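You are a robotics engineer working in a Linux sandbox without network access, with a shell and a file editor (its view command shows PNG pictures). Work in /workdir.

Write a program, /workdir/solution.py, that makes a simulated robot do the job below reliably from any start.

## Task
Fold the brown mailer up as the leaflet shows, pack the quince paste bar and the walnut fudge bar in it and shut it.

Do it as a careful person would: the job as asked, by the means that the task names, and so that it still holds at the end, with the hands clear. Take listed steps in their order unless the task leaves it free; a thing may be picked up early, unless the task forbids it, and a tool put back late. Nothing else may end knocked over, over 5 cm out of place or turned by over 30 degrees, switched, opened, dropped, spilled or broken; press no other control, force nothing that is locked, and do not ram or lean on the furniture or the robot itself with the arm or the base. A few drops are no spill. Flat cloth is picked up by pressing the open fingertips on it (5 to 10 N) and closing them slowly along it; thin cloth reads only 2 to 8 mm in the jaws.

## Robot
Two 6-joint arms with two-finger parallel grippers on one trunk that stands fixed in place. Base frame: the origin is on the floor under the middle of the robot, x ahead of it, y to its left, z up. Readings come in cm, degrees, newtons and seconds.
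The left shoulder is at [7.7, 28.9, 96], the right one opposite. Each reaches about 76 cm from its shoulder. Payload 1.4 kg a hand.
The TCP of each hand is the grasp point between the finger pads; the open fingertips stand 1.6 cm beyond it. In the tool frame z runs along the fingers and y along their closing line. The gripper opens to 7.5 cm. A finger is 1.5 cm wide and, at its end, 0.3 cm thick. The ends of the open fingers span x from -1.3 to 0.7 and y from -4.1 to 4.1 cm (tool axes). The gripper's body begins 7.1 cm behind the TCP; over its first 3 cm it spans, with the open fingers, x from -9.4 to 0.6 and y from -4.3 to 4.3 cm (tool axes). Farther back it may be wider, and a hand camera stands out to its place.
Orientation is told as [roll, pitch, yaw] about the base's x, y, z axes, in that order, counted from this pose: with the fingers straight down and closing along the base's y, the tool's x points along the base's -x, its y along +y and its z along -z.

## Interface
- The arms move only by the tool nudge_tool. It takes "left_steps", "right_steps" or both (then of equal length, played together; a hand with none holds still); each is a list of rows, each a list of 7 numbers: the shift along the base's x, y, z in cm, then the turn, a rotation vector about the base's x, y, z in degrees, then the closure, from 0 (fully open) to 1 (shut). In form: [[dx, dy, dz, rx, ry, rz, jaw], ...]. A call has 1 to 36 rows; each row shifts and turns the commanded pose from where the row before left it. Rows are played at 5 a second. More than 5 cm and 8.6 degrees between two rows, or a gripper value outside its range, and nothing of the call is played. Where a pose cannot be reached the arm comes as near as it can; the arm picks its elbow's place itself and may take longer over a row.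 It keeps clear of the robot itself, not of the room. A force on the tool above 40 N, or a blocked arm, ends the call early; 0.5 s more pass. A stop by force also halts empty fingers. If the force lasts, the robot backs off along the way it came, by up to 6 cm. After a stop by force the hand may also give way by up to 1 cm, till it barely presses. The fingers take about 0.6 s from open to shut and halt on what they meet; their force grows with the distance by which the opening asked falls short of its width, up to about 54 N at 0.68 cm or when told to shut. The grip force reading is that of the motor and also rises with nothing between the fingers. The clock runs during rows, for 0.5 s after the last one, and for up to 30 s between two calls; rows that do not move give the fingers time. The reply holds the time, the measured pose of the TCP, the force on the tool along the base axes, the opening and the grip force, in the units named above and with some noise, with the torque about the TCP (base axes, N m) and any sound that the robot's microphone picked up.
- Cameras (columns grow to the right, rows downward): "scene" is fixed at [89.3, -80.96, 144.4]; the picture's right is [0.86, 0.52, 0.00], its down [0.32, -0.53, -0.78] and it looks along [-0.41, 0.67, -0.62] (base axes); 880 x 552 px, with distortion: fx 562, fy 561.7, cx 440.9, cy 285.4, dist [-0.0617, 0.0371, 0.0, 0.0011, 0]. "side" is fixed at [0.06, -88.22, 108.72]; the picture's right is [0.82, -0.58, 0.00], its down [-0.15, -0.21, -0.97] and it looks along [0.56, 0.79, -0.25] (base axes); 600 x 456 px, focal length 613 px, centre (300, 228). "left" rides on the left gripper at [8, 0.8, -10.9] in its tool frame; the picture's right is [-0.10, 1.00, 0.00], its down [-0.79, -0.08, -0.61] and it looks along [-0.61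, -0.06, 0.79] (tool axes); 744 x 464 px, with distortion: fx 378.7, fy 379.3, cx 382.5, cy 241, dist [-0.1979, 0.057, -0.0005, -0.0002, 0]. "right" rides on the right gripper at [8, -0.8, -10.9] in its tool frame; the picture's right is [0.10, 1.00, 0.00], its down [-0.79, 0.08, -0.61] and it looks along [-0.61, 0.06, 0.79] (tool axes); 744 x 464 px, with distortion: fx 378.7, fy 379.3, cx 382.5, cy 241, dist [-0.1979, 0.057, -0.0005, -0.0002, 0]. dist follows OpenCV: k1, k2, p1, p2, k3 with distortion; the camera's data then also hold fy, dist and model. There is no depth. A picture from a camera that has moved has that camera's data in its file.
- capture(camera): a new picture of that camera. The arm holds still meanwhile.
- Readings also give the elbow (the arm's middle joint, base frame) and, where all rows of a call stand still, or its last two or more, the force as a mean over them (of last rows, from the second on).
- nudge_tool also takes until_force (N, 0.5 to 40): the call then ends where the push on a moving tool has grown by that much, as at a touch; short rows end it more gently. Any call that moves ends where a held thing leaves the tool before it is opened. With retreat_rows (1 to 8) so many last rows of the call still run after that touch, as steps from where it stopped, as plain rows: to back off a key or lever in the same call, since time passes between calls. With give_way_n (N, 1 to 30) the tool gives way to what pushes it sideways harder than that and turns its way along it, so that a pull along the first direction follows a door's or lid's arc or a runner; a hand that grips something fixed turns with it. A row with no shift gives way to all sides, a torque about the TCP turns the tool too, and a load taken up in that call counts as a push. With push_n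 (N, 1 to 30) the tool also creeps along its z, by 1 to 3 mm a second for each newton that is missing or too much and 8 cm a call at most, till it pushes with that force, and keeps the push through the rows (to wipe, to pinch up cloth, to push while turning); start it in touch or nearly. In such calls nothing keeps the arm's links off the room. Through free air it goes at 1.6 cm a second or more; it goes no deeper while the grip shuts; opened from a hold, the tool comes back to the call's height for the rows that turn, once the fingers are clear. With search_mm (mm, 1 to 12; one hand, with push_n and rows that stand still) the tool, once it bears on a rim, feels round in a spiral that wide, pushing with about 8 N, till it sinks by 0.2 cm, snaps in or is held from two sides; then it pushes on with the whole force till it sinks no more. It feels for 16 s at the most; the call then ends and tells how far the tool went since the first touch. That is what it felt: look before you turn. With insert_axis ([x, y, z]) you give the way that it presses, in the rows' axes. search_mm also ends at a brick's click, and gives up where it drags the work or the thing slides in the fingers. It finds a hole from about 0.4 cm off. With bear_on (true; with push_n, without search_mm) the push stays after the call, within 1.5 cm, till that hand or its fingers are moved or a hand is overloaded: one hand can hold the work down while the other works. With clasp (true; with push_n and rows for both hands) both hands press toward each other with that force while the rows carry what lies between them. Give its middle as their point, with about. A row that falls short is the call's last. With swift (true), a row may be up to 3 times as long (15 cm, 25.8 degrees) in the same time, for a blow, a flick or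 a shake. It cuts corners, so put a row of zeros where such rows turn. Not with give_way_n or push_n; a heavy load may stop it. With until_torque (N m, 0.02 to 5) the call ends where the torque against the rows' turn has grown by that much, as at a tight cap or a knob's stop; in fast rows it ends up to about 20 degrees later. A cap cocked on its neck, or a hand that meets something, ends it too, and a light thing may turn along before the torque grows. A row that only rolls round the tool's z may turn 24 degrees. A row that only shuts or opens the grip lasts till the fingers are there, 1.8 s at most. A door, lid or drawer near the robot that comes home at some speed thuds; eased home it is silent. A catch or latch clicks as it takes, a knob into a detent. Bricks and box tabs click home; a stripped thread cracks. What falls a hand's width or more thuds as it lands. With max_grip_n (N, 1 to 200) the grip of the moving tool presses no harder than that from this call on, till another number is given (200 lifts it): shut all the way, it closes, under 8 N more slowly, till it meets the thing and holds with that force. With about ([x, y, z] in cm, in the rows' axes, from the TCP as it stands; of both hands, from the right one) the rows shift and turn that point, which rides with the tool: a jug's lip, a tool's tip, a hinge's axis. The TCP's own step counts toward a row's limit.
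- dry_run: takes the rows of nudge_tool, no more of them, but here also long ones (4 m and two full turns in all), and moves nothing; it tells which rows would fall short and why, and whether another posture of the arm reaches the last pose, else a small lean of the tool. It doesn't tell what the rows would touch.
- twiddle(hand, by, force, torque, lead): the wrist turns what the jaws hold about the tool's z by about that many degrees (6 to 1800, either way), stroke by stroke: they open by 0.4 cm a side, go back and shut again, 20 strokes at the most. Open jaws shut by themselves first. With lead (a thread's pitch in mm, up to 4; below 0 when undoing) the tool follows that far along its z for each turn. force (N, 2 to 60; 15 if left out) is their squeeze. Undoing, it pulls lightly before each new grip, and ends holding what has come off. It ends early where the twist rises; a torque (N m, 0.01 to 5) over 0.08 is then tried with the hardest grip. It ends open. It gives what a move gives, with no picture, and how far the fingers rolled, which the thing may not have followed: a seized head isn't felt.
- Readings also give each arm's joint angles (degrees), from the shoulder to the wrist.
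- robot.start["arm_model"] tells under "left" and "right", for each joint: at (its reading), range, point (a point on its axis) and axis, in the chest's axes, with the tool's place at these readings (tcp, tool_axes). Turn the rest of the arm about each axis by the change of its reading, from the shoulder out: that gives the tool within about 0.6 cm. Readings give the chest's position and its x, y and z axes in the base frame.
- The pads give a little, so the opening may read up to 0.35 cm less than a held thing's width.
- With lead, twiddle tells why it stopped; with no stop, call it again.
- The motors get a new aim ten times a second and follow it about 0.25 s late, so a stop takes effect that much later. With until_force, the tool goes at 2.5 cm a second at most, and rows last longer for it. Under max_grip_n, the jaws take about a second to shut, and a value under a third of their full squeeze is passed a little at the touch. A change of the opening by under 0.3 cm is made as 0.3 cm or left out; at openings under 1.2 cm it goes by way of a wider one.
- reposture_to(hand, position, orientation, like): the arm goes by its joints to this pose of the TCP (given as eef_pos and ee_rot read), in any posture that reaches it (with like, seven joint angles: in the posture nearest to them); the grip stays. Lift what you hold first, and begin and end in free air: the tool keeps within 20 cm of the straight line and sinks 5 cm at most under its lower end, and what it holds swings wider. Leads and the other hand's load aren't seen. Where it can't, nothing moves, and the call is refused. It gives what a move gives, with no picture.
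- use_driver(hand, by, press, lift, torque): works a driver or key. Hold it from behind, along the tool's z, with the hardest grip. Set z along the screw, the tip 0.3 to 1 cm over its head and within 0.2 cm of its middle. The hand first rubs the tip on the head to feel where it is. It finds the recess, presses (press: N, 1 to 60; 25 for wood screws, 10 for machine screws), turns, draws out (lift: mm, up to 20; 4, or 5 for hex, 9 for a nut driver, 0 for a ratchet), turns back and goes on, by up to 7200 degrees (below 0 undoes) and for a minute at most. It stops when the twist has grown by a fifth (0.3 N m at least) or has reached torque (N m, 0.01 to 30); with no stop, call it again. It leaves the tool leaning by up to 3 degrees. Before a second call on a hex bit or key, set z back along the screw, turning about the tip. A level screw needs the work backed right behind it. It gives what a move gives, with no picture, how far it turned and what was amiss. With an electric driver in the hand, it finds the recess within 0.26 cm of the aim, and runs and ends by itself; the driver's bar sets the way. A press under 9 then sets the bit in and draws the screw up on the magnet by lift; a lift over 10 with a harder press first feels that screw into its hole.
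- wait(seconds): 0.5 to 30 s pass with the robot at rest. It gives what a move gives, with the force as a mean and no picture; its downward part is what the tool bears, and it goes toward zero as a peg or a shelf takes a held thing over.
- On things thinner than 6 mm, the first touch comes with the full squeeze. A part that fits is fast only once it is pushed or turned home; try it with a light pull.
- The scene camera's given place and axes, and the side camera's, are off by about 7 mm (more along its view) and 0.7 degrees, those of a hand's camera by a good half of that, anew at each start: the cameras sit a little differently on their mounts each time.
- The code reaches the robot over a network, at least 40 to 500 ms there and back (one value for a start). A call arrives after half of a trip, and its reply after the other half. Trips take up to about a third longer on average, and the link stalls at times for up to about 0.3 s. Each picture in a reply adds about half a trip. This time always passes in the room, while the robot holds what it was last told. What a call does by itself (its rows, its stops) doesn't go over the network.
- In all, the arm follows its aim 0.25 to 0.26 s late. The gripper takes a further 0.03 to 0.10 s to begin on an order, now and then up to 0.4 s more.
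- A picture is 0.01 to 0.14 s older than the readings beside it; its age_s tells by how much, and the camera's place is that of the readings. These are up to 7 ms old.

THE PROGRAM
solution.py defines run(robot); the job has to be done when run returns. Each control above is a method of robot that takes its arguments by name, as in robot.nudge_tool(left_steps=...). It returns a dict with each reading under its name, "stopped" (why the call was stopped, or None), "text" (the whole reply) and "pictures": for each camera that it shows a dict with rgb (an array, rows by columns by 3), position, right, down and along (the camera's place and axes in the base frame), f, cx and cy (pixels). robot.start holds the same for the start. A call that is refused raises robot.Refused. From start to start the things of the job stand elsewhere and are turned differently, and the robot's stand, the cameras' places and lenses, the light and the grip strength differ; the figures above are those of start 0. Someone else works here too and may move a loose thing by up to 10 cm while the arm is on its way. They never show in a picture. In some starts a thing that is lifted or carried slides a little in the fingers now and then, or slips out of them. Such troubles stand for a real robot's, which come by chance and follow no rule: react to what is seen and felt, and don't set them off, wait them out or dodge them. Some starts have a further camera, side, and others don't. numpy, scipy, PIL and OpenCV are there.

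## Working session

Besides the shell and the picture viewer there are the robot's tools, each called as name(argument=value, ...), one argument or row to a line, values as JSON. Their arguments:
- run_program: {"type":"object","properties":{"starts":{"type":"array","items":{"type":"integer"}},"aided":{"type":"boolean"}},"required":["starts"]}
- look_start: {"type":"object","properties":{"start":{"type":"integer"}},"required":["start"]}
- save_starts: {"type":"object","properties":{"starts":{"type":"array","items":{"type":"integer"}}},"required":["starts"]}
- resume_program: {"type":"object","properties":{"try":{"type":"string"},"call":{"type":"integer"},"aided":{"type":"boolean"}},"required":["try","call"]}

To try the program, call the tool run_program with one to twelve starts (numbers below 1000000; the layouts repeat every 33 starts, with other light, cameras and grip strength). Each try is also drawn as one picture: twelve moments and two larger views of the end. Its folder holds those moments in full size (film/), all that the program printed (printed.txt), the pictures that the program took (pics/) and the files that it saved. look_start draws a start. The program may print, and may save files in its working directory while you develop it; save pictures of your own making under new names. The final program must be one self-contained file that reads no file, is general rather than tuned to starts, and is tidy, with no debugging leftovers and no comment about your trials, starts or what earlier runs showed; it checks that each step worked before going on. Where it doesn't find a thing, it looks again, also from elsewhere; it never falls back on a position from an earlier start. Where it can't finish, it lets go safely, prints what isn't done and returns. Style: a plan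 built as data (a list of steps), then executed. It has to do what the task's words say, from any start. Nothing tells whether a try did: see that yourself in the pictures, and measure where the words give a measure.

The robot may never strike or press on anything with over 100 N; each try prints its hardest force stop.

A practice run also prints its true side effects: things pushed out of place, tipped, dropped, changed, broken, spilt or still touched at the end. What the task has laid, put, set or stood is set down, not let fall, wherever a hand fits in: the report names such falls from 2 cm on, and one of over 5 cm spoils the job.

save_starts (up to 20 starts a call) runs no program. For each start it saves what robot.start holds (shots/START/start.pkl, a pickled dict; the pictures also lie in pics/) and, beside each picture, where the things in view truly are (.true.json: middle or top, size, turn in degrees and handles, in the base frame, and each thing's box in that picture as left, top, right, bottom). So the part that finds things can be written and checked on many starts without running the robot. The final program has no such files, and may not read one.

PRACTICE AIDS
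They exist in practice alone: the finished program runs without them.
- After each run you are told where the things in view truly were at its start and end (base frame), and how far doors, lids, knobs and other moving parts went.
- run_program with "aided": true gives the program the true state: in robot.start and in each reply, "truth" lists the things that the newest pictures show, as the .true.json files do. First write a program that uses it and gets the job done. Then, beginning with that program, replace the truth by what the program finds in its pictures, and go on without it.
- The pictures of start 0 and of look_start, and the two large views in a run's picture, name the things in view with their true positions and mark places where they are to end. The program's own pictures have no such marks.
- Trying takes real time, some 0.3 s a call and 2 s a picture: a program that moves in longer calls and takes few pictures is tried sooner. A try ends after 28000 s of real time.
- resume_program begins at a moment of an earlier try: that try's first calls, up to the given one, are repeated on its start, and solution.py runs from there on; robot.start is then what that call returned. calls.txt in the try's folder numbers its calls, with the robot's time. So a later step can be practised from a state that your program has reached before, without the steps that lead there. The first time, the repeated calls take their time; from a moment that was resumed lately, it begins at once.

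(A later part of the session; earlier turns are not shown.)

```bash
cd /workdir; cat shots/2/pics/000_scene.true.json; echo; cat > summ.py <<'E'
import json,glob,pickle,numpy as np
names=set()
for i in range(33):
    try: s=pickle.load(open(f'shots/{i}/start.pkl','rb'))
    except: continue
    T={}
    for f in glob.glob(f'shots/{i}/pics/*.true.json'):
        for t in json.load(open(f))['things']: T[t['name']]=t
    names|=set(T)
    m=T['brown mailer']
    print(i,'side' in s['pictures'],'M',m['centre'],m['size'],m['yaw'],T['brown mailer inside']['size'],end=' ')
    for k in sorted(T):
        if 'mailer' not in k: print(k[:6],T[k]['centre'],T[k]['size'],T[k]['yaw'],end=' ')
    print('\n      L',s['left_eef_pos'],'R',s['right_eef_pos'],'scene',s['pictures']['scene']['position'],s['chest position'], len(T))
print(sorted(names))
E
python3 summ.py
```

```text
{"time_s": 0.0, "things": [{"name": "brown mailer", "centre": [45.4, -0.4, 74.1], "size": [18.6, 11.3, 0.3], "yaw": -101.0, "tilt": 0, "foot_top_z": [74.0, 74.3], "box": [409, 229, 478, 302]}, {"name": "quince paste bar", "centre": [44.0, 29.9, 74.9], "size": [13.0, 4.6, 1.9], "yaw": -59.0, "tilt": 0, "foot_top_z": [74.0, 75.9], "box": [362, 164, 412, 198]}, {"name": "brown mailer inside", "top": [45.8, -0.5, 74.3], "size": [14.2, 8.6], "yaw": -101.0}, {"name": "walnut fudge bar", "centre": [50.7, -35.7, 74.8], "size": [12.5, 4.4, 1.7], "yaw": -159.0, "tilt": 0, "foot_top_z": [74.0, 75.7], "box": [546, 350, 568, 362]}, {"name": "neck gasket", "centre": [42.6, -71.0, 74.3], "size": [3.4, 3.4, 0.6], "yaw": -90.0, "tilt": 0, "foot_top_z": [74.0, 74.6], "box": [607, 566, 627, 574]}, {"name": "neck collar", "centre": [42.6, -80.0, 74.4], "size": [5.6, 5.6, 0.9], "yaw": -90.0, "tilt": 0, "foot_top_z": [74.0, 74.9]}, {"name":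 "riser tube", "centre": [62.6, -71.0, 83.6], "size": [3.2, 3.2, 18.0], "yaw": -90.0, "tilt": 0, "foot_top_z": [74.6, 92.5], "box": [716, 489, 778, 518]}, {"name": "level sleeve", "centre": [62.6, -65.0, 77.5], "size": [3.5, 3.5, 5.9], "yaw": -90.0, "tilt": 0, "foot_top_z": [74.6, 80.5], "box": [686, 468, 712, 490]}, {"name": "draining block", "centre": [62.6, -71.0, 75.9], "size": [18.0, 5.6, 3.8], "yaw": -90.0, "tilt": 0, "foot_top_z": [74.0, 77.8], "box": [662, 459, 772, 573]}, {"name": "brown mailer right inner wall", "centre": [41.7, -19.2, 74.1], "handles": [[41.2, -21.3, 74.1]], "moves": "turns", "axis": [-0.98, 0.19, 0.0], "pivot": [42.3, -16.2, 74.1], "now": 0.0, "shut_open": [90.0, 0.0], "box": [438, 315, 492, 344]}, {"name": "gas charger", "centre": [62.6, -76.5, 77.8], "size": [1.8, 1.8, 6.4], "yaw": -90.0, "tilt": 0, "foot_top_z": [74.6, 81.0], "box": [736, 540, 758, 554]}, {"name": "brown mailer right wall top", "centre": [42.3, -15.9, 74.1], "moves": "turns", "axis": [-0.98, 0.19, 0.0], "pivot": [42.4, -15.6, 74.1], "now": 0.0, "shut_open": [90.0, 0.0], "box": [437, 313, 485, 326]}]}
0 True M [47.2, -0.8, 74.1] [18.6, 11.3, 0.3] -54.0 [14.2, 8.6] quince [48.4, 34.0, 74.9] [13.0, 4.6, 1.9] -13.0 walnut [59.0, -49.2, 74.8] [12.5, 4.4, 1.7] -31.0 
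      L [31.72, 10.83, 95.34] R [24.88, -47.39, 101.5] scene [ 89.3  -80.96 144.4 ] [0.02, 0.01, 96.02] 16
1 True M [38.7, -9.2, 74.1] [18.6, 11.3, 0.3] -118.0 [14.2, 8.6] quince [45.6, 25.8, 74.9] [13.0, 4.6, 1.9] -127.0 walnut [46.0, -40.2, 74.8] [12.5, 4.4, 1.7] -36.0 
      L [26.21, 7.24, 101.08] R [35.55, -29.93, 95.18] scene [ 77.69 -54.31 155.04] [-0.01, 0.0, 95.99] 16
2 True M [45.4, -0.4, 74.1] [18.6, 11.3, 0.3] -101.0 [14.2, 8.6] draini [62.6, -71.0, 75.9] [18.0, 5.6, 3.8] -90.0 gas ch [62.6, -76.5, 77.8] [1.8, 1.8, 6.4] -90.0 level  [62.6, -65.0, 77.5] [3.5, 3.5, 5.9] -90.0 neck c [42.6, -80.0, 74.4] [5.6, 5.6, 0.9] -90.0 neck g [42.6, -71.0, 74.3] [3.4, 3.4, 0.6] -90.0 quince [44.0, 29.9, 74.9] [13.0, 4.6, 1.9] -59.0 riser  [62.6, -71.0, 83.6] [3.2, 3.2, 18.0] -90.0 walnut [50.7, -35.7, 74.8] [12.5, 4.4, 1.7] -159.0 
      L [26.83, 45.87, 101.25] R [31.85, -53.06, 95.29] scene [ 15.61 -60.03 166.69] [0.0, 0.01, 96.0] 12
3 True M [41.7, -12.3, 74.1] [18.6, 11.3, 0.3] -119.0 [14.2, 8.6] quince [55.0, 19.3, 74.9] [13.0, 4.6, 1.9] -84.0 walnut [42.0, -39.2, 74.8] [12.5, 4.4, 1.7] -17.0 
      L [29.6, 40.77, 97.3] R [33.4, -20.81, 95.2] scene [ 80.29 -48.51 163.12] [-0.02, 0.0, 96.0] 16
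4 True M [38.8, 6.0, 74.1] [18.6, 11.3, 0.3] -145.0 [14.2, 8.6] neck g [32.6, -66.0, 74.3] [3.4, 3.4, 0.6] -90.0 quince [48.5, 38.1, 74.9] [13.0, 4.6, 1.9] -104.0 riser  [52.6, -66.0, 83.6] [3.2, 3.2, 18.0] -90.0 walnut [42.2, -31.3, 74.8] [12.5, 4.4, 1.7] 7.0 
      L [35.43, 17.44, 95.33] R [34.98, -48.94, 95.22] scene [  2.55 -39.05 168.53] [-0.0, -0.01, 95.99] 16
5 True M [45.9, 18.8, 74.1] [18.6, 11.3, 0.3] 122.0 [14.2, 8.6] quince [55.8, 47.2, 74.9] [13.0, 4.6, 1.9] 38.0 walnut [39.0, -16.9, 74.8] [12.5, 4.4, 1.7] 27.0 
      L [32.26, 33.18, 99.68] R [27.01, 0.14, 97.65] scene [ 35.46 -68.92 182.54] [-0.02, 0.01, 96.0] 16
6 True M [45.6, -14.6, 74.1] [18.6, 11.3, 0.3] -125.0 [14.2, 8.6] quince [42.2, 16.8, 74.9] [13.0, 4.6, 1.9] 4.0 walnut [43.2, -37.0, 74.8] [12.5, 4.4, 1.7] 7.0 
      L [29.99, 40.16, 95.09] R [32.76, -26.49, 95.33] scene [  3.54  36.06 165.29] [-0.01, -0.01, 96.0] 16
7 True M [51.0, -6.6, 74.1] [18.6, 11.3, 0.3] 133.0 [14.2, 8.6] quince [44.0, 21.2, 74.9] [13.0, 4.6, 1.9] 9.0 walnut [37.4, -41.8, 74.8] [12.5, 4.4, 1.7] -171.0 
      L [26.77, 5.04, 95.37] R [28.33, -17.56, 99.99] scene [ -4.96 -68.96 138.05] [-0.01, 0.01, 96.0] 16
8 True M [49.9, -20.4, 74.1] [18.6, 11.3, 0.3] 150.0 [14.2, 8.6] quince [48.0, 17.8, 74.9] [13.0, 4.6, 1.9] 82.0 walnut [55.3, -56.3, 74.8] [12.5, 4.4, 1.7] -24.0 
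      L [30.61, 37.72, 95.05] R [18.81, -53.25, 101.56] scene [  5.48  32.14 166.09] [-0.0, 0.0, 96.0] 10
9 True M [49.9, -11.4, 74.1] [18.6, 11.3, 0.3] -13.0 [14.2, 8.6] neck c [42.6, -75.0, 74.4] [5.6, 5.6, 0.9] -90.0 neck g [42.6, -66.0, 74.3] [3.4, 3.4, 0.6] -90.0 quince [42.2, 19.0, 74.9] [13.0, 4.6, 1.9] -173.0 riser  [62.6, -66.0, 83.6] [3.2, 3.2, 18.0] -90.0 walnut [48.6, -29.8, 74.8] [12.5, 4.4, 1.7] -146.0 
      L [27.07, 4.18, 95.34] R [28.19, -56.98, 95.48] scene [ 26.69 -72.31 160.03] [0.01, -0.01, 96.01] 16
10 True M [40.8, 0.0, 74.1] [18.6, 11.3, 0.3] -73.0 [14.2, 8.6] neck g [37.6, -66.0, 74.3] [3.4, 3.4, 0.6] -90.0 quince [38.3, 33.8, 74.9] [13.0, 4.6, 1.9] 62.0 walnut [66.5, -21.2, 74.8] [12.5, 4.4, 1.7] -69.0 
      L [30.62, 13.34, 97.48] R [27.14, -45.09, 100.51] scene [ 23.73 -55.27 163.53] [-0.0, -0.01, 95.99] 16
11 True M [44.4, 3.3, 74.1] [18.6, 11.3, 0.3] -20.0 [14.2, 8.6] quince [39.9, 35.7, 74.9] [13.0, 4.6, 1.9] -133.0 walnut [48.3, -33.8, 74.8] [12.5, 4.4, 1.7] 69.0 
      L [31.48, 54.15, 95.42] R [31.27, -11.73, 99.67] scene [ 57.83 -66.94 147.99] [-0.01, 0.02, 95.99] 16
12 True M [36.8, -8.7, 74.1] [18.6, 11.3, 0.3] -91.0 [14.2, 8.6] quince [33.8, 21.9, 74.9] [13.0, 4.6, 1.9] -22.0 walnut [46.0, -36.2, 74.8] [12.5, 4.4, 1.7] 45.0 
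      L [26.92, 5.16, 95.36] R [22.38, -50.08, 100.31] scene [ 22.05 -66.19 162.16] [-0.01, 0.02, 96.01] 16
13 True M [31.6, -9.7, 74.1] [18.6, 11.3, 0.3] -90.0 [14.2, 8.6] level  [47.6, -75.0, 77.5] [3.5, 3.5, 5.9] -90.0 neck g [27.6, -81.0, 74.3] [3.4, 3.4, 0.6] -90.0 quince [41.9, 22.3, 74.9] [13.0, 4.6, 1.9] 25.0 riser  [47.6, -81.0, 83.6] [3.2, 3.2, 18.0] -90.0 walnut [41.9, -42.3, 74.8] [12.5, 4.4, 1.7] -134.0 
      L [26.88, 5.2, 95.23] R [25.81, -58.91, 95.3] scene [ 73.19  23.16 165.98] [0.01, -0.01, 95.98] 16
14 True M [53.7, 5.7, 74.1] [18.6, 11.3, 0.3] 48.0 [14.2, 8.6] quince [46.3, 34.5, 74.9] [13.0, 4.6, 1.9] -165.0 walnut [45.4, -30.0, 74.8] [12.5, 4.4, 1.7] 74.0 
      L [35.02, 18.09, 95.31] R [32.06, -9.04, 95.34] scene [ 69.7  -52.21 157.66] [-0.0, -0.01, 96.0] 16
15 True M [35.8, -0.2, 74.1] [18.6, 11.3, 0.3] -100.0 [14.2, 8.6] quince [37.5, 28.1, 74.9] [13.0, 4.6, 1.9] 172.0 walnut [40.2, -38.2, 74.8] [12.5, 4.4, 1.7] 62.0 
      L [31.4, 11.07, 95.27] R [25.33, -47.77, 97.42] scene [-25.16 -63.15 186.22] [-0.01, -0.01, 96.0] 16
16 True M [36.1, 1.1, 74.1] [18.6, 11.3, 0.3] -87.0 [14.2, 8.6] quince [44.4, 39.8, 74.9] [13.0, 4.6, 1.9] -162.0 walnut [49.6, -37.0, 74.8] [12.5, 4.4, 1.7] 20.0 
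      L [31.38, 11.79, 98.35] R [29.93, -14.66, 99.77] scene [ 58.73 -63.27 152.98] [0.01, -0.0, 96.0] 16
17 True M [39.5, -4.8, 74.1] [18.6, 11.3, 0.3] -78.0 [14.2, 8.6] quince [54.4, 33.3, 74.9] [13.0, 4.6, 1.9] 165.0 walnut [57.6, -26.3, 74.8] [12.5, 4.4, 1.7] -170.0 
      L [26.87, 46.06, 95.21] R [31.42, -11.44, 95.3] scene [ -17.45 -108.74  189.23] [-0.0, 0.0, 96.01] 16
18 True M [39.4, 13.3, 74.1] [18.6, 11.3, 0.3] -140.0 [14.2, 8.6] quince [38.1, 36.1, 74.9] [13.0, 4.6, 1.9] -143.0 walnut [40.4, -25.3, 74.8] [12.5, 4.4, 1.7] 44.0 
      L [35.35, 31.07, 95.26] R [26.38, -6.69, 100.01] scene [ 15.43 -63.55 138.79] [0.0, -0.0, 96.0] 16
19 True M [47.5, -9.0, 74.1] [18.6, 11.3, 0.3] -59.0 [14.2, 8.6] neck c [42.6, -85.0, 74.4] [5.6, 5.6, 0.9] -90.0 neck g [42.6, -76.0, 74.3] [3.4, 3.4, 0.6] -90.0 quince [59.9, 19.4, 74.9] [13.0, 4.6, 1.9] -102.0 walnut [52.1, -47.0, 74.8] [12.5, 4.4, 1.7] 1.0 
      L [32.32, 8.1, 95.33] R [27.62, -57.68, 95.43] scene [ 11.14 -55.63 164.21] [-0.01, -0.01, 96.0] 16
20 True M [44.4, -11.8, 74.1] [18.6, 11.3, 0.3] -80.0 [14.2, 8.6] quince [57.6, 23.2, 74.9] [13.0, 4.6, 1.9] -168.0 walnut [43.7, -44.4, 74.8] [12.5, 4.4, 1.7] 152.0 
      L [29.44, 41.1, 97.44] R [32.62, -22.24, 95.3] scene [ 27.95  46.47 169.07] [-0.01, 0.01, 96.01] 16
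21 True M [44.3, -10.6, 74.1] [18.6, 11.3, 0.3] 165.0 [14.2, 8.6] quince [34.5, 28.1, 74.9] [13.0, 4.6, 1.9] -61.0 walnut [41.3, -46.0, 74.8] [12.5, 4.4, 1.7] -61.0 
      L [26.93, 5.03, 98.13] R [34.09, -27.9, 95.31] scene [ 77.52 -55.66 163.44] [-0.01, 0.01, 95.99] 16
22 True M [42.1, -17.7, 74.1] [18.6, 11.3, 0.3] 6.0 [14.2, 8.6] quince [35.1, 20.1, 74.9] [13.0, 4.6, 1.9] -131.0 walnut [43.0, -50.0, 74.8] [12.5, 4.4, 1.7] -104.0 
      L [27.32, 1.89, 95.42] R [18.47, -52.54, 100.97] scene [ 70.75 -92.93 138.16] [-0.01, -0.01, 95.99] 16
23 True M [45.1, -1.4, 74.1] [18.6, 11.3, 0.3] -159.0 [14.2, 8.6] neck c [37.6, -85.0, 74.4] [5.6, 5.6, 0.9] -90.0 neck g [37.6, -76.0, 74.3] [3.4, 3.4, 0.6] -90.0 quince [36.0, 18.9, 74.9] [13.0, 4.6, 1.9] 92.0 walnut [45.2, -35.8, 74.8] [12.5, 4.4, 1.7] -97.0 
      L [30.54, 12.98, 98.62] R [30.43, -55.11, 95.43] scene [ 74.22 -83.36 144.91] [0.0, -0.01, 96.0] 16
24 True M [41.2, 0.1, 74.1] [18.6, 11.3, 0.3] 112.0 [14.2, 8.6] quince [46.5, 38.3, 74.9] [13.0, 4.6, 1.9] 5.0 walnut [31.2, -32.3, 74.8] [12.5, 4.4, 1.7] -98.0 
      L [34.63, 19.22, 95.34] R [37.5, -18.74, 95.31] scene [ 31.88 -64.22 157.83] [-0.01, 0.02, 95.99] 16
25 True M [32.4, 3.7, 74.1] [18.6, 11.3, 0.3] -105.0 [14.2, 8.6] quince [38.8, 32.6, 74.9] [13.0, 4.6, 1.9] -51.0 walnut [50.3, -23.6, 74.8] [12.5, 4.4, 1.7] 35.0 
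      L [33.07, 21.7, 98.02] R [32.48, -7.76, 95.23] scene [ 24.73 -56.69 145.58] [-0.03, -0.0, 95.99] 16
26 True M [36.6, -11.2, 74.1] [18.6, 11.3, 0.3] -50.0 [14.2, 8.6] quince [36.6, 18.4, 74.9] [13.0, 4.6, 1.9] -18.0 walnut [42.4, -42.9, 74.8] [12.5, 4.4, 1.7] 162.0 
      L [27.15, 3.79, 95.37] R [32.22, -22.7, 100.21] scene [ -0.65 -75.58 138.34] [0.01, -0.01, 96.01] 16
27 True M [53.0, -10.8, 74.1] [18.6, 11.3, 0.3] 51.0 [14.2, 8.6] level  [52.6, -75.0, 77.5] [3.5, 3.5, 5.9] -90.0 neck g [32.6, -81.0, 74.3] [3.4, 3.4, 0.6] -90.0 quince [45.3, 20.6, 74.9] [13.0, 4.6, 1.9] -72.0 riser  [52.6, -81.0, 83.6] [3.2, 3.2, 18.0] -90.0 walnut [49.8, -38.0, 74.8] [12.5, 4.4, 1.7] -87.0 
      L [27.06, 4.05, 95.34] R [27.9, -57.28, 95.46] scene [ 17.96 -61.99 164.11] [0.0, 0.0, 96.0] 16
28 True M [32.5, 0.9, 74.1] [18.6, 11.3, 0.3] -91.0 [14.2, 8.6] quince [41.3, 28.5, 74.9] [13.0, 4.6, 1.9] -173.0 walnut [27.5, -36.7, 74.8] [12.5, 4.4, 1.7] -40.0 
      L [31.45, 10.51, 98.26] R [29.59, -15.2, 101.57] scene [ 16.01  51.07 161.77] [-0.01, -0.0, 96.0] 16
29 True M [47.4, 4.2, 74.1] [18.6, 11.3, 0.3] -55.0 [14.2, 8.6] quince [50.2, 30.8, 74.9] [13.0, 4.6, 1.9] -150.0 walnut [59.7, -31.3, 74.8] [12.5, 4.4, 1.7] 145.0 
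      L [25.54, 47.46, 99.27] R [31.2, -12.11, 99.85] scene [-52.16 -63.82 206.28] [-0.01, 0.0, 96.0] 16
30 True M [41.5, 4.7, 74.1] [18.6, 11.3, 0.3] -96.0 [14.2, 8.6] quince [42.7, 35.6, 74.9] [13.0, 4.6, 1.9] -150.0 walnut [43.7, -32.4, 74.8] [12.5, 4.4, 1.7] -103.0 
      L [30.11, 14.27, 99.1] R [30.77, -12.24, 95.18] scene [ 60.01 -74.2  138.1 ] [-0.0, -0.0, 96.02] 16
31 True M [47.2, -16.6, 74.1] [18.6, 11.3, 0.3] 15.0 [14.2, 8.6] quince [63.0, 20.1, 74.9] [13.0, 4.6, 1.9] 48.0 walnut [40.5, -32.8, 74.8] [12.5, 4.4, 1.7] -169.0 
      L [29.36, 40.73, 97.61] R [32.61, -22.2, 95.29] scene [  14.25 -113.21  210.38] [0.0, 0.0, 96.01] 16
32 True M [40.1, -8.1, 74.1] [18.6, 11.3, 0.3] -126.0 [14.2, 8.6] quince [44.4, 33.7, 74.9] [13.0, 4.6, 1.9] -155.0 walnut [43.7, -36.1, 74.8] [12.5, 4.4, 1.7] -166.0 
      L [26.12, 7.54, 101.27] R [35.46, -17.31, 95.26] scene [  33.02 -108.19  158.09] [0.01, -0.01, 96.01] 16
['brown mailer', 'brown mailer back wall', 'brown mailer front wall', 'brown mailer inside', 'brown mailer left back ear', 'brown mailer left front ear', 'brown mailer left inner wall', 'brown mailer left lid wing', 'brown mailer left outer wall', 'brown mailer left wall top', 'brown mailer lid', 'brown mailer right back ear', 'brown mailer right front ear', 'brown mailer right inner wall', 'brown mailer right lid wing', 'brown mailer right outer wall', 'brown mailer right wall top', 'brown mailer tuck flap', 'draining block', 'gas charger', 'level sleeve', 'neck collar', 'neck gasket', 'quince paste bar', 'riser tube', 'walnut fudge bar']
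```

```bash
cd /workdir; mkdir -p view; cat > mont.py <<'E'
import pickle,numpy as np,cv2
for g in range(4):
    ims=[]
    for i in range(g*9,min(33,g*9+9)):
        s=pickle.load(open(f'shots/{i}/start.pkl','rb'))
        im=cv2.resize(s['pictures']['scene']['rgb'],(660,414))[:,:,::-1].copy()
        cv2.putText(im,str(i),(10,30),0,1,(0,255,0),2)
        ims.append(im)
    while len(ims)<9: ims.append(np.zeros_like(ims[0]))
    cv2.imwrite(f'view/m{g}.jpg',np.vstack([np.hstack(ims[r*3:r*3+3]) for r in range(3)]))
s=pickle.load(open(f'shots/0/start.pkl','rb'))
im=s['pictures']['side']['rgb'][90:290,340:600,::-1]
cv2.imwrite('view/leaf.png',cv2.resize(im,None,fx=5,fy=5,interpolation=cv2.INTER_CUBIC))
E
python3 mont.py
```

```text
(no output)
```

View /workdir/view/m0.jpg

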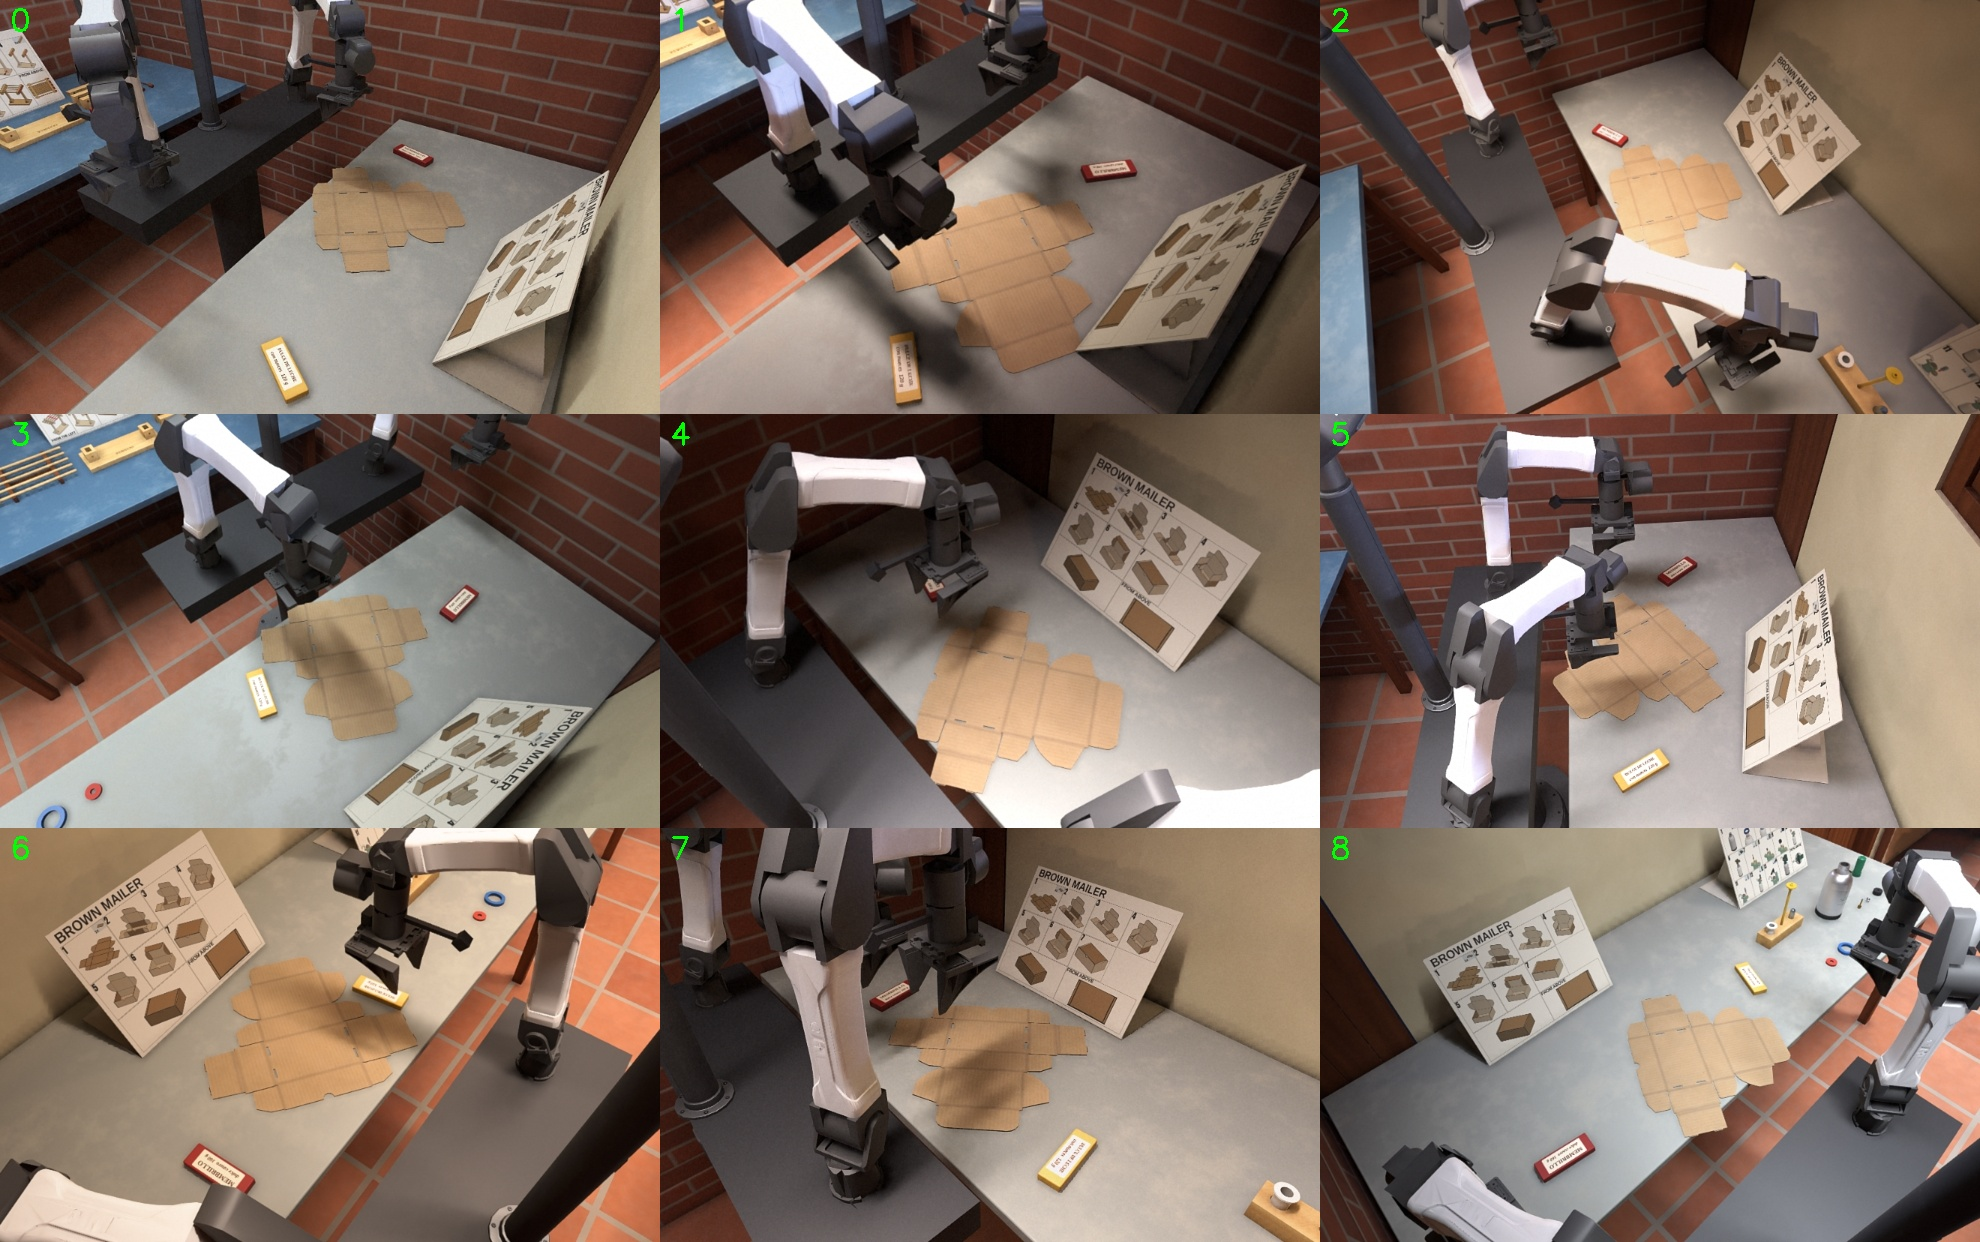

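View /workdir/view/m1.jpg

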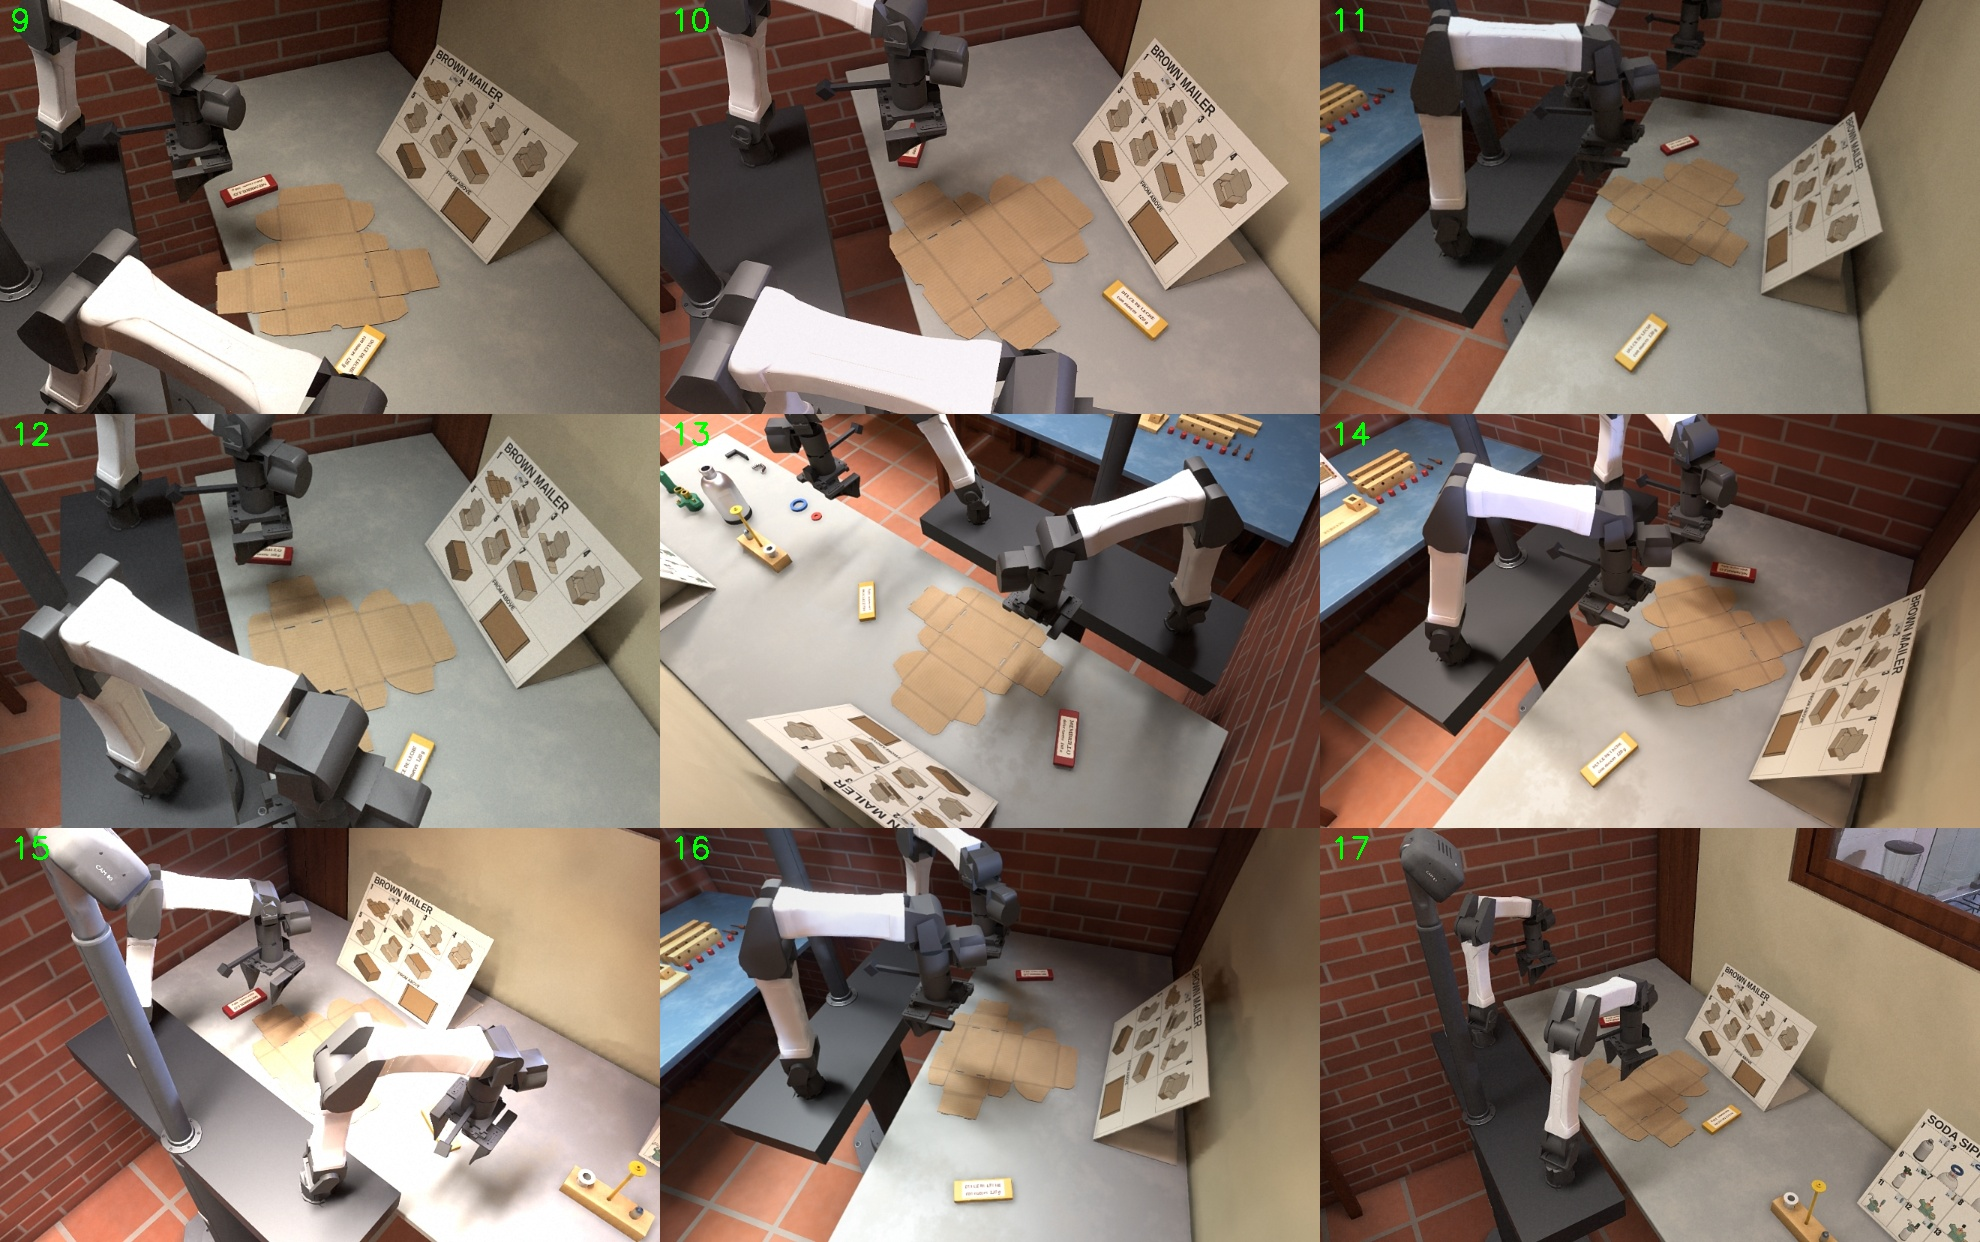

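View /workdir/view/leaf.png

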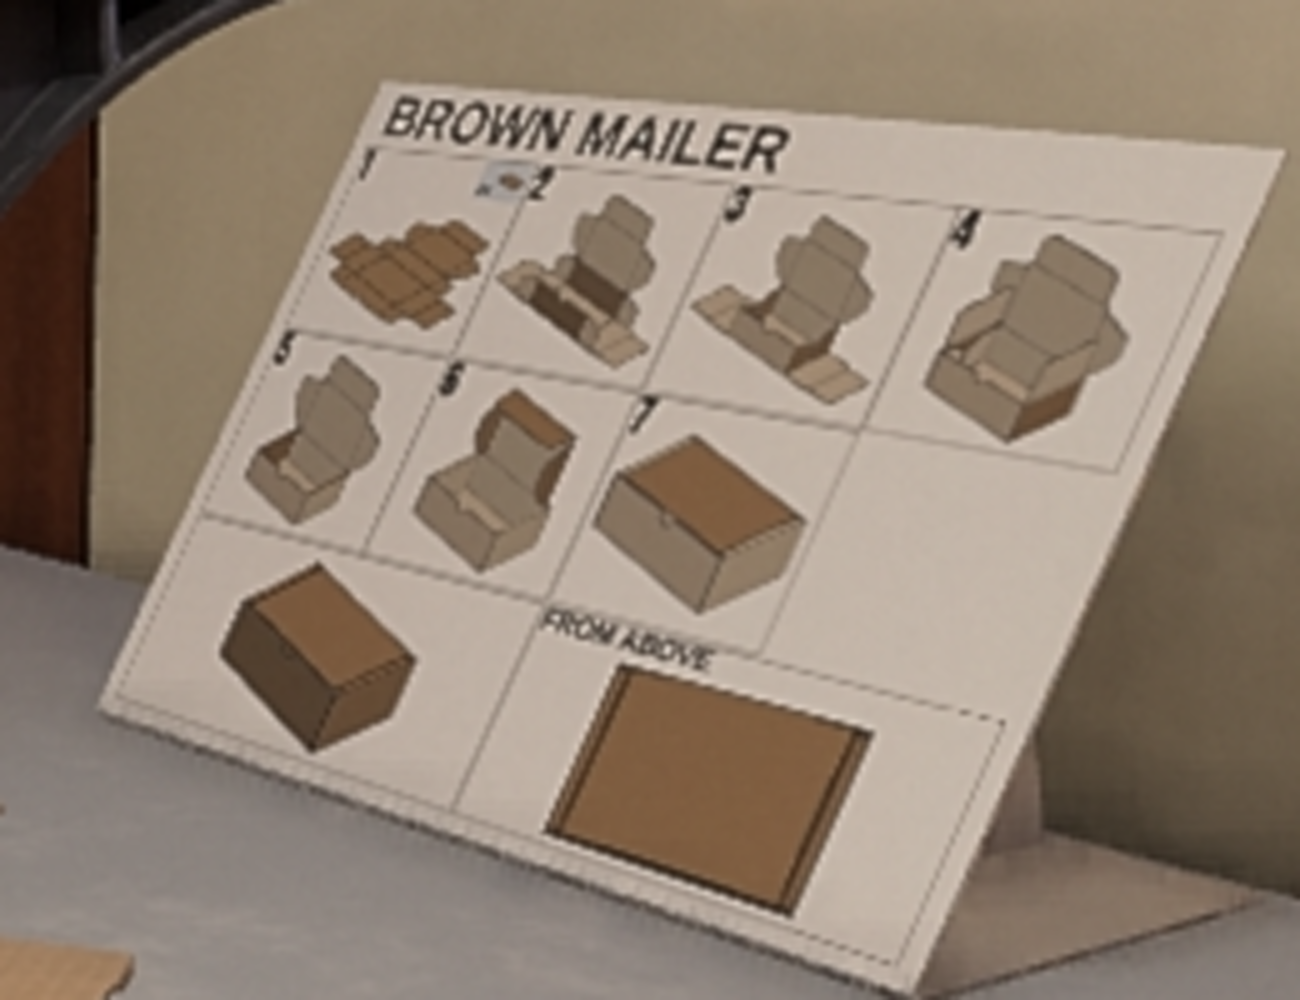

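```bash
cd /workdir; cat > geo.py <<'E'
import json,glob,pickle,numpy as np,collections
np.set_printoptions(precision=2,suppress=True)
acc=collections.defaultdict(lambda: collections.defaultdict(list))
for i in range(33):
    T={}
    for f in glob.glob(f'shots/{i}/pics/*.true.json'):
        for t in json.load(open(f))['things']: T[t['name']]=t
    m=T['brown mailer']; a=np.radians(m['yaw']); R=np.array([[np.cos(a),np.sin(a),0],[-np.sin(a),np.cos(a),0],[0,0,1]]); c=np.array(m['centre'])
    for k,t in T.items():
        if k.startswith('brown mailer '):
            for f in ('centre','pivot','top'):
                if f in t: acc[k][f].append(R@(np.array(t[f])-c))
            if 'handles' in t:
                for j,h in enumerate(t['handles']): acc[k]['h%d'%j].append(R@(np.array(h)-c))
            if 'axis' in t: acc[k]['axis'].append(R@np.array(t['axis'])); acc[k]['so'].append(t['shut_open']); acc[k]['now'].append([t['now']])
for k in sorted(acc):
    print(k,len(acc[k]['centre']),{f:np.mean(v,0) for f,v in acc[k].items() if len(v)})
E
python3 geo.py
cat > rect.py <<'E'
import json,glob,pickle,numpy as np,cv2,sys
def proj(p,P):
    d=P-p['position']; x=d@p['right']; y=d@p['down']; z=d@p['along']
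    x=x/z;y=y/z
    k=p.get('dist',np.zeros(5)); r2=x*x+y*y
    f=1+k[0]*r2+k[1]*r2*r2+k[4]*r2**3
    xd=x*f+2*k[2]*x*y+k[3]*(r2+2*x*x); yd=y*f+k[2]*(r2+2*y*y)+2*k[3]*x*y
    return np.stack([xd*p['f']+p['cx'],yd*p.get('fy',p['f'])+p['cy']],-1)
ims=[]
for i in (4,8,3,13):
    s=pickle.load(open(f'shots/{i}/start.pkl','rb'))
    m=json.load(open(f'shots/{i}/pics/000_scene.true.json'))['things'][0]
    a=np.radians(m['yaw']);u=np.array([np.cos(a),np.sin(a),0]);v=np.array([-np.sin(a),np.cos(a),0])
    U,V=np.meshgrid(np.arange(-25,25,.0625),np.arange(32,-15,-.0625))
    P=np.array(m['centre'])+U[...,None]*u+V[...,None]*v+[0,0,.1]
    q=proj(s['pictures']['scene'],P).astype(np.float32)
    ims.append(cv2.remap(s['pictures']['scene']['rgb'][:,:,::-1],q[...,0],q[...,1],cv2.INTER_CUBIC))
cv2.imwrite('view/rect.jpg',np.vstack([np.hstack(ims[:2]),np.hstack(ims[2:])]))
E
python3 rect.py
```

```text
brown mailer back wall 31 {'centre': array([-0.01,  8.72,  0.  ]), 'pivot': array([-0.02,  5.66,  0.  ]), 'axis': array([1., 0., 0.]), 'so': array([90.,  0.]), 'now': array([0.])}
brown mailer front wall 27 {'centre': array([-0.03, -8.67,  0.  ]), 'pivot': array([-0.01, -5.64,  0.  ]), 'axis': array([-1.,  0.,  0.]), 'so': array([90.,  0.]), 'now': array([0.])}
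brown mailer inside 0 {'top': array([-0.01,  0.41,  0.2 ])}
brown mailer left back ear 28 {'centre': array([-11.49,   8.59,   0.  ]), 'pivot': array([-9.  ,  8.79,  0.  ]), 'h0': array([-13.44,   8.2 ,   0.  ]), 'axis': array([-0.,  1.,  0.]), 'so': array([90.,  0.]), 'now': array([0.])}
brown mailer left front ear 26 {'centre': array([-11.51,  -8.54,   0.  ]), 'pivot': array([-9.01, -8.75,  0.  ]), 'h0': array([-13.45,  -8.16,   0.  ]), 'axis': array([0., 1., 0.]), 'so': array([90.,  0.]), 'now': array([0.])}
brown mailer left inner wall 22 {'centre': array([-19.12,   0.01,   0.  ]), 'pivot': array([-16.12,   0.02,   0.  ]), 'h0': array([-21.35,   0.02,   0.  ]), 'axis': array([-0.,  1.,  0.]), 'so': array([90.,  0.]), 'now': array([0.])}
brown mailer left lid wing 18 {'centre': array([-10.45,  17.32,   0.  ]), 'pivot': array([-8.21, 17.09,  0.  ]), 'h0': array([-12.59,  18.46,   0.  ]), 'axis': array([-0.,  1.,  0.]), 'so': array([90.,  0.]), 'now': array([0.])}
brown mailer left outer wall 28 {'centre': array([-12.41,   0.02,   0.  ]), 'pivot': array([-9.34,  0.01,  0.  ]), 'axis': array([0., 1., 0.]), 'so': array([90.,  0.]), 'now': array([0.])}
brown mailer left wall top 25 {'centre': array([-15.8 ,   0.01,   0.  ]), 'pivot': array([-15.43,   0.01,   0.  ]), 'axis': array([-0.,  1.,  0.]), 'so': array([90.,  0.]), 'now': array([0.])}
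brown mailer lid 20 {'centre': array([ 0.01, 17.27,  0.  ]), 'pivot': array([ 0.01, 11.76,  0.  ]), 'axis': array([1., 0., 0.]), 'so': array([90.,  0.]), 'now': array([0.])}
brown mailer right back ear 24 {'centre': array([11.49,  8.56,  0.  ]), 'pivot': array([8.99, 8.78, 0.  ]), 'h0': array([13.43,  8.17,  0.  ]), 'axis': array([-0., -1.,  0.]), 'so': array([90.,  0.]), 'now': array([0.])}
brown mailer right front ear 27 {'centre': array([11.47, -8.56,  0.  ]), 'pivot': array([ 8.97, -8.77,  0.  ]), 'h0': array([13.43, -8.17,  0.  ]), 'axis': array([ 0., -1.,  0.]), 'so': array([90.,  0.]), 'now': array([0.])}
brown mailer right inner wall 19 {'centre': array([19.1 ,  0.01,  0.  ]), 'pivot': array([16.09,  0.01,  0.  ]), 'h0': array([21.33,  0.01,  0.  ]), 'axis': array([-0., -1.,  0.]), 'so': array([90.,  0.]), 'now': array([0.])}
brown mailer right lid wing 13 {'centre': array([10.47, 17.29,  0.  ]), 'pivot': array([ 8.23, 17.07,  0.  ]), 'h0': array([12.65, 18.44,  0.  ]), 'axis': array([-0., -1.,  0.]), 'so': array([90.,  0.]), 'now': array([0.])}
brown mailer right outer wall 26 {'centre': array([12.38, -0.01,  0.  ]), 'pivot': array([9.31, 0.  , 0.  ]), 'axis': array([-0., -1.,  0.]), 'so': array([90.,  0.]), 'now': array([0.])}
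brown mailer right wall top 21 {'centre': array([15.76, -0.  ,  0.  ]), 'pivot': array([15.4,  0. ,  0. ]), 'axis': array([-0., -1.,  0.]), 'so': array([90.,  0.]), 'now': array([0.])}
brown mailer tuck flap 9 {'centre': array([ 0.03, 25.44,  0.  ]), 'pivot': array([ 0.04, 22.7 ,  0.  ]), 'h0': array([ 0.04, 27.33,  0.  ]), 'axis': array([ 1., -0.,  0.]), 'so': array([90.,  0.]), 'now': array([0.])}
```

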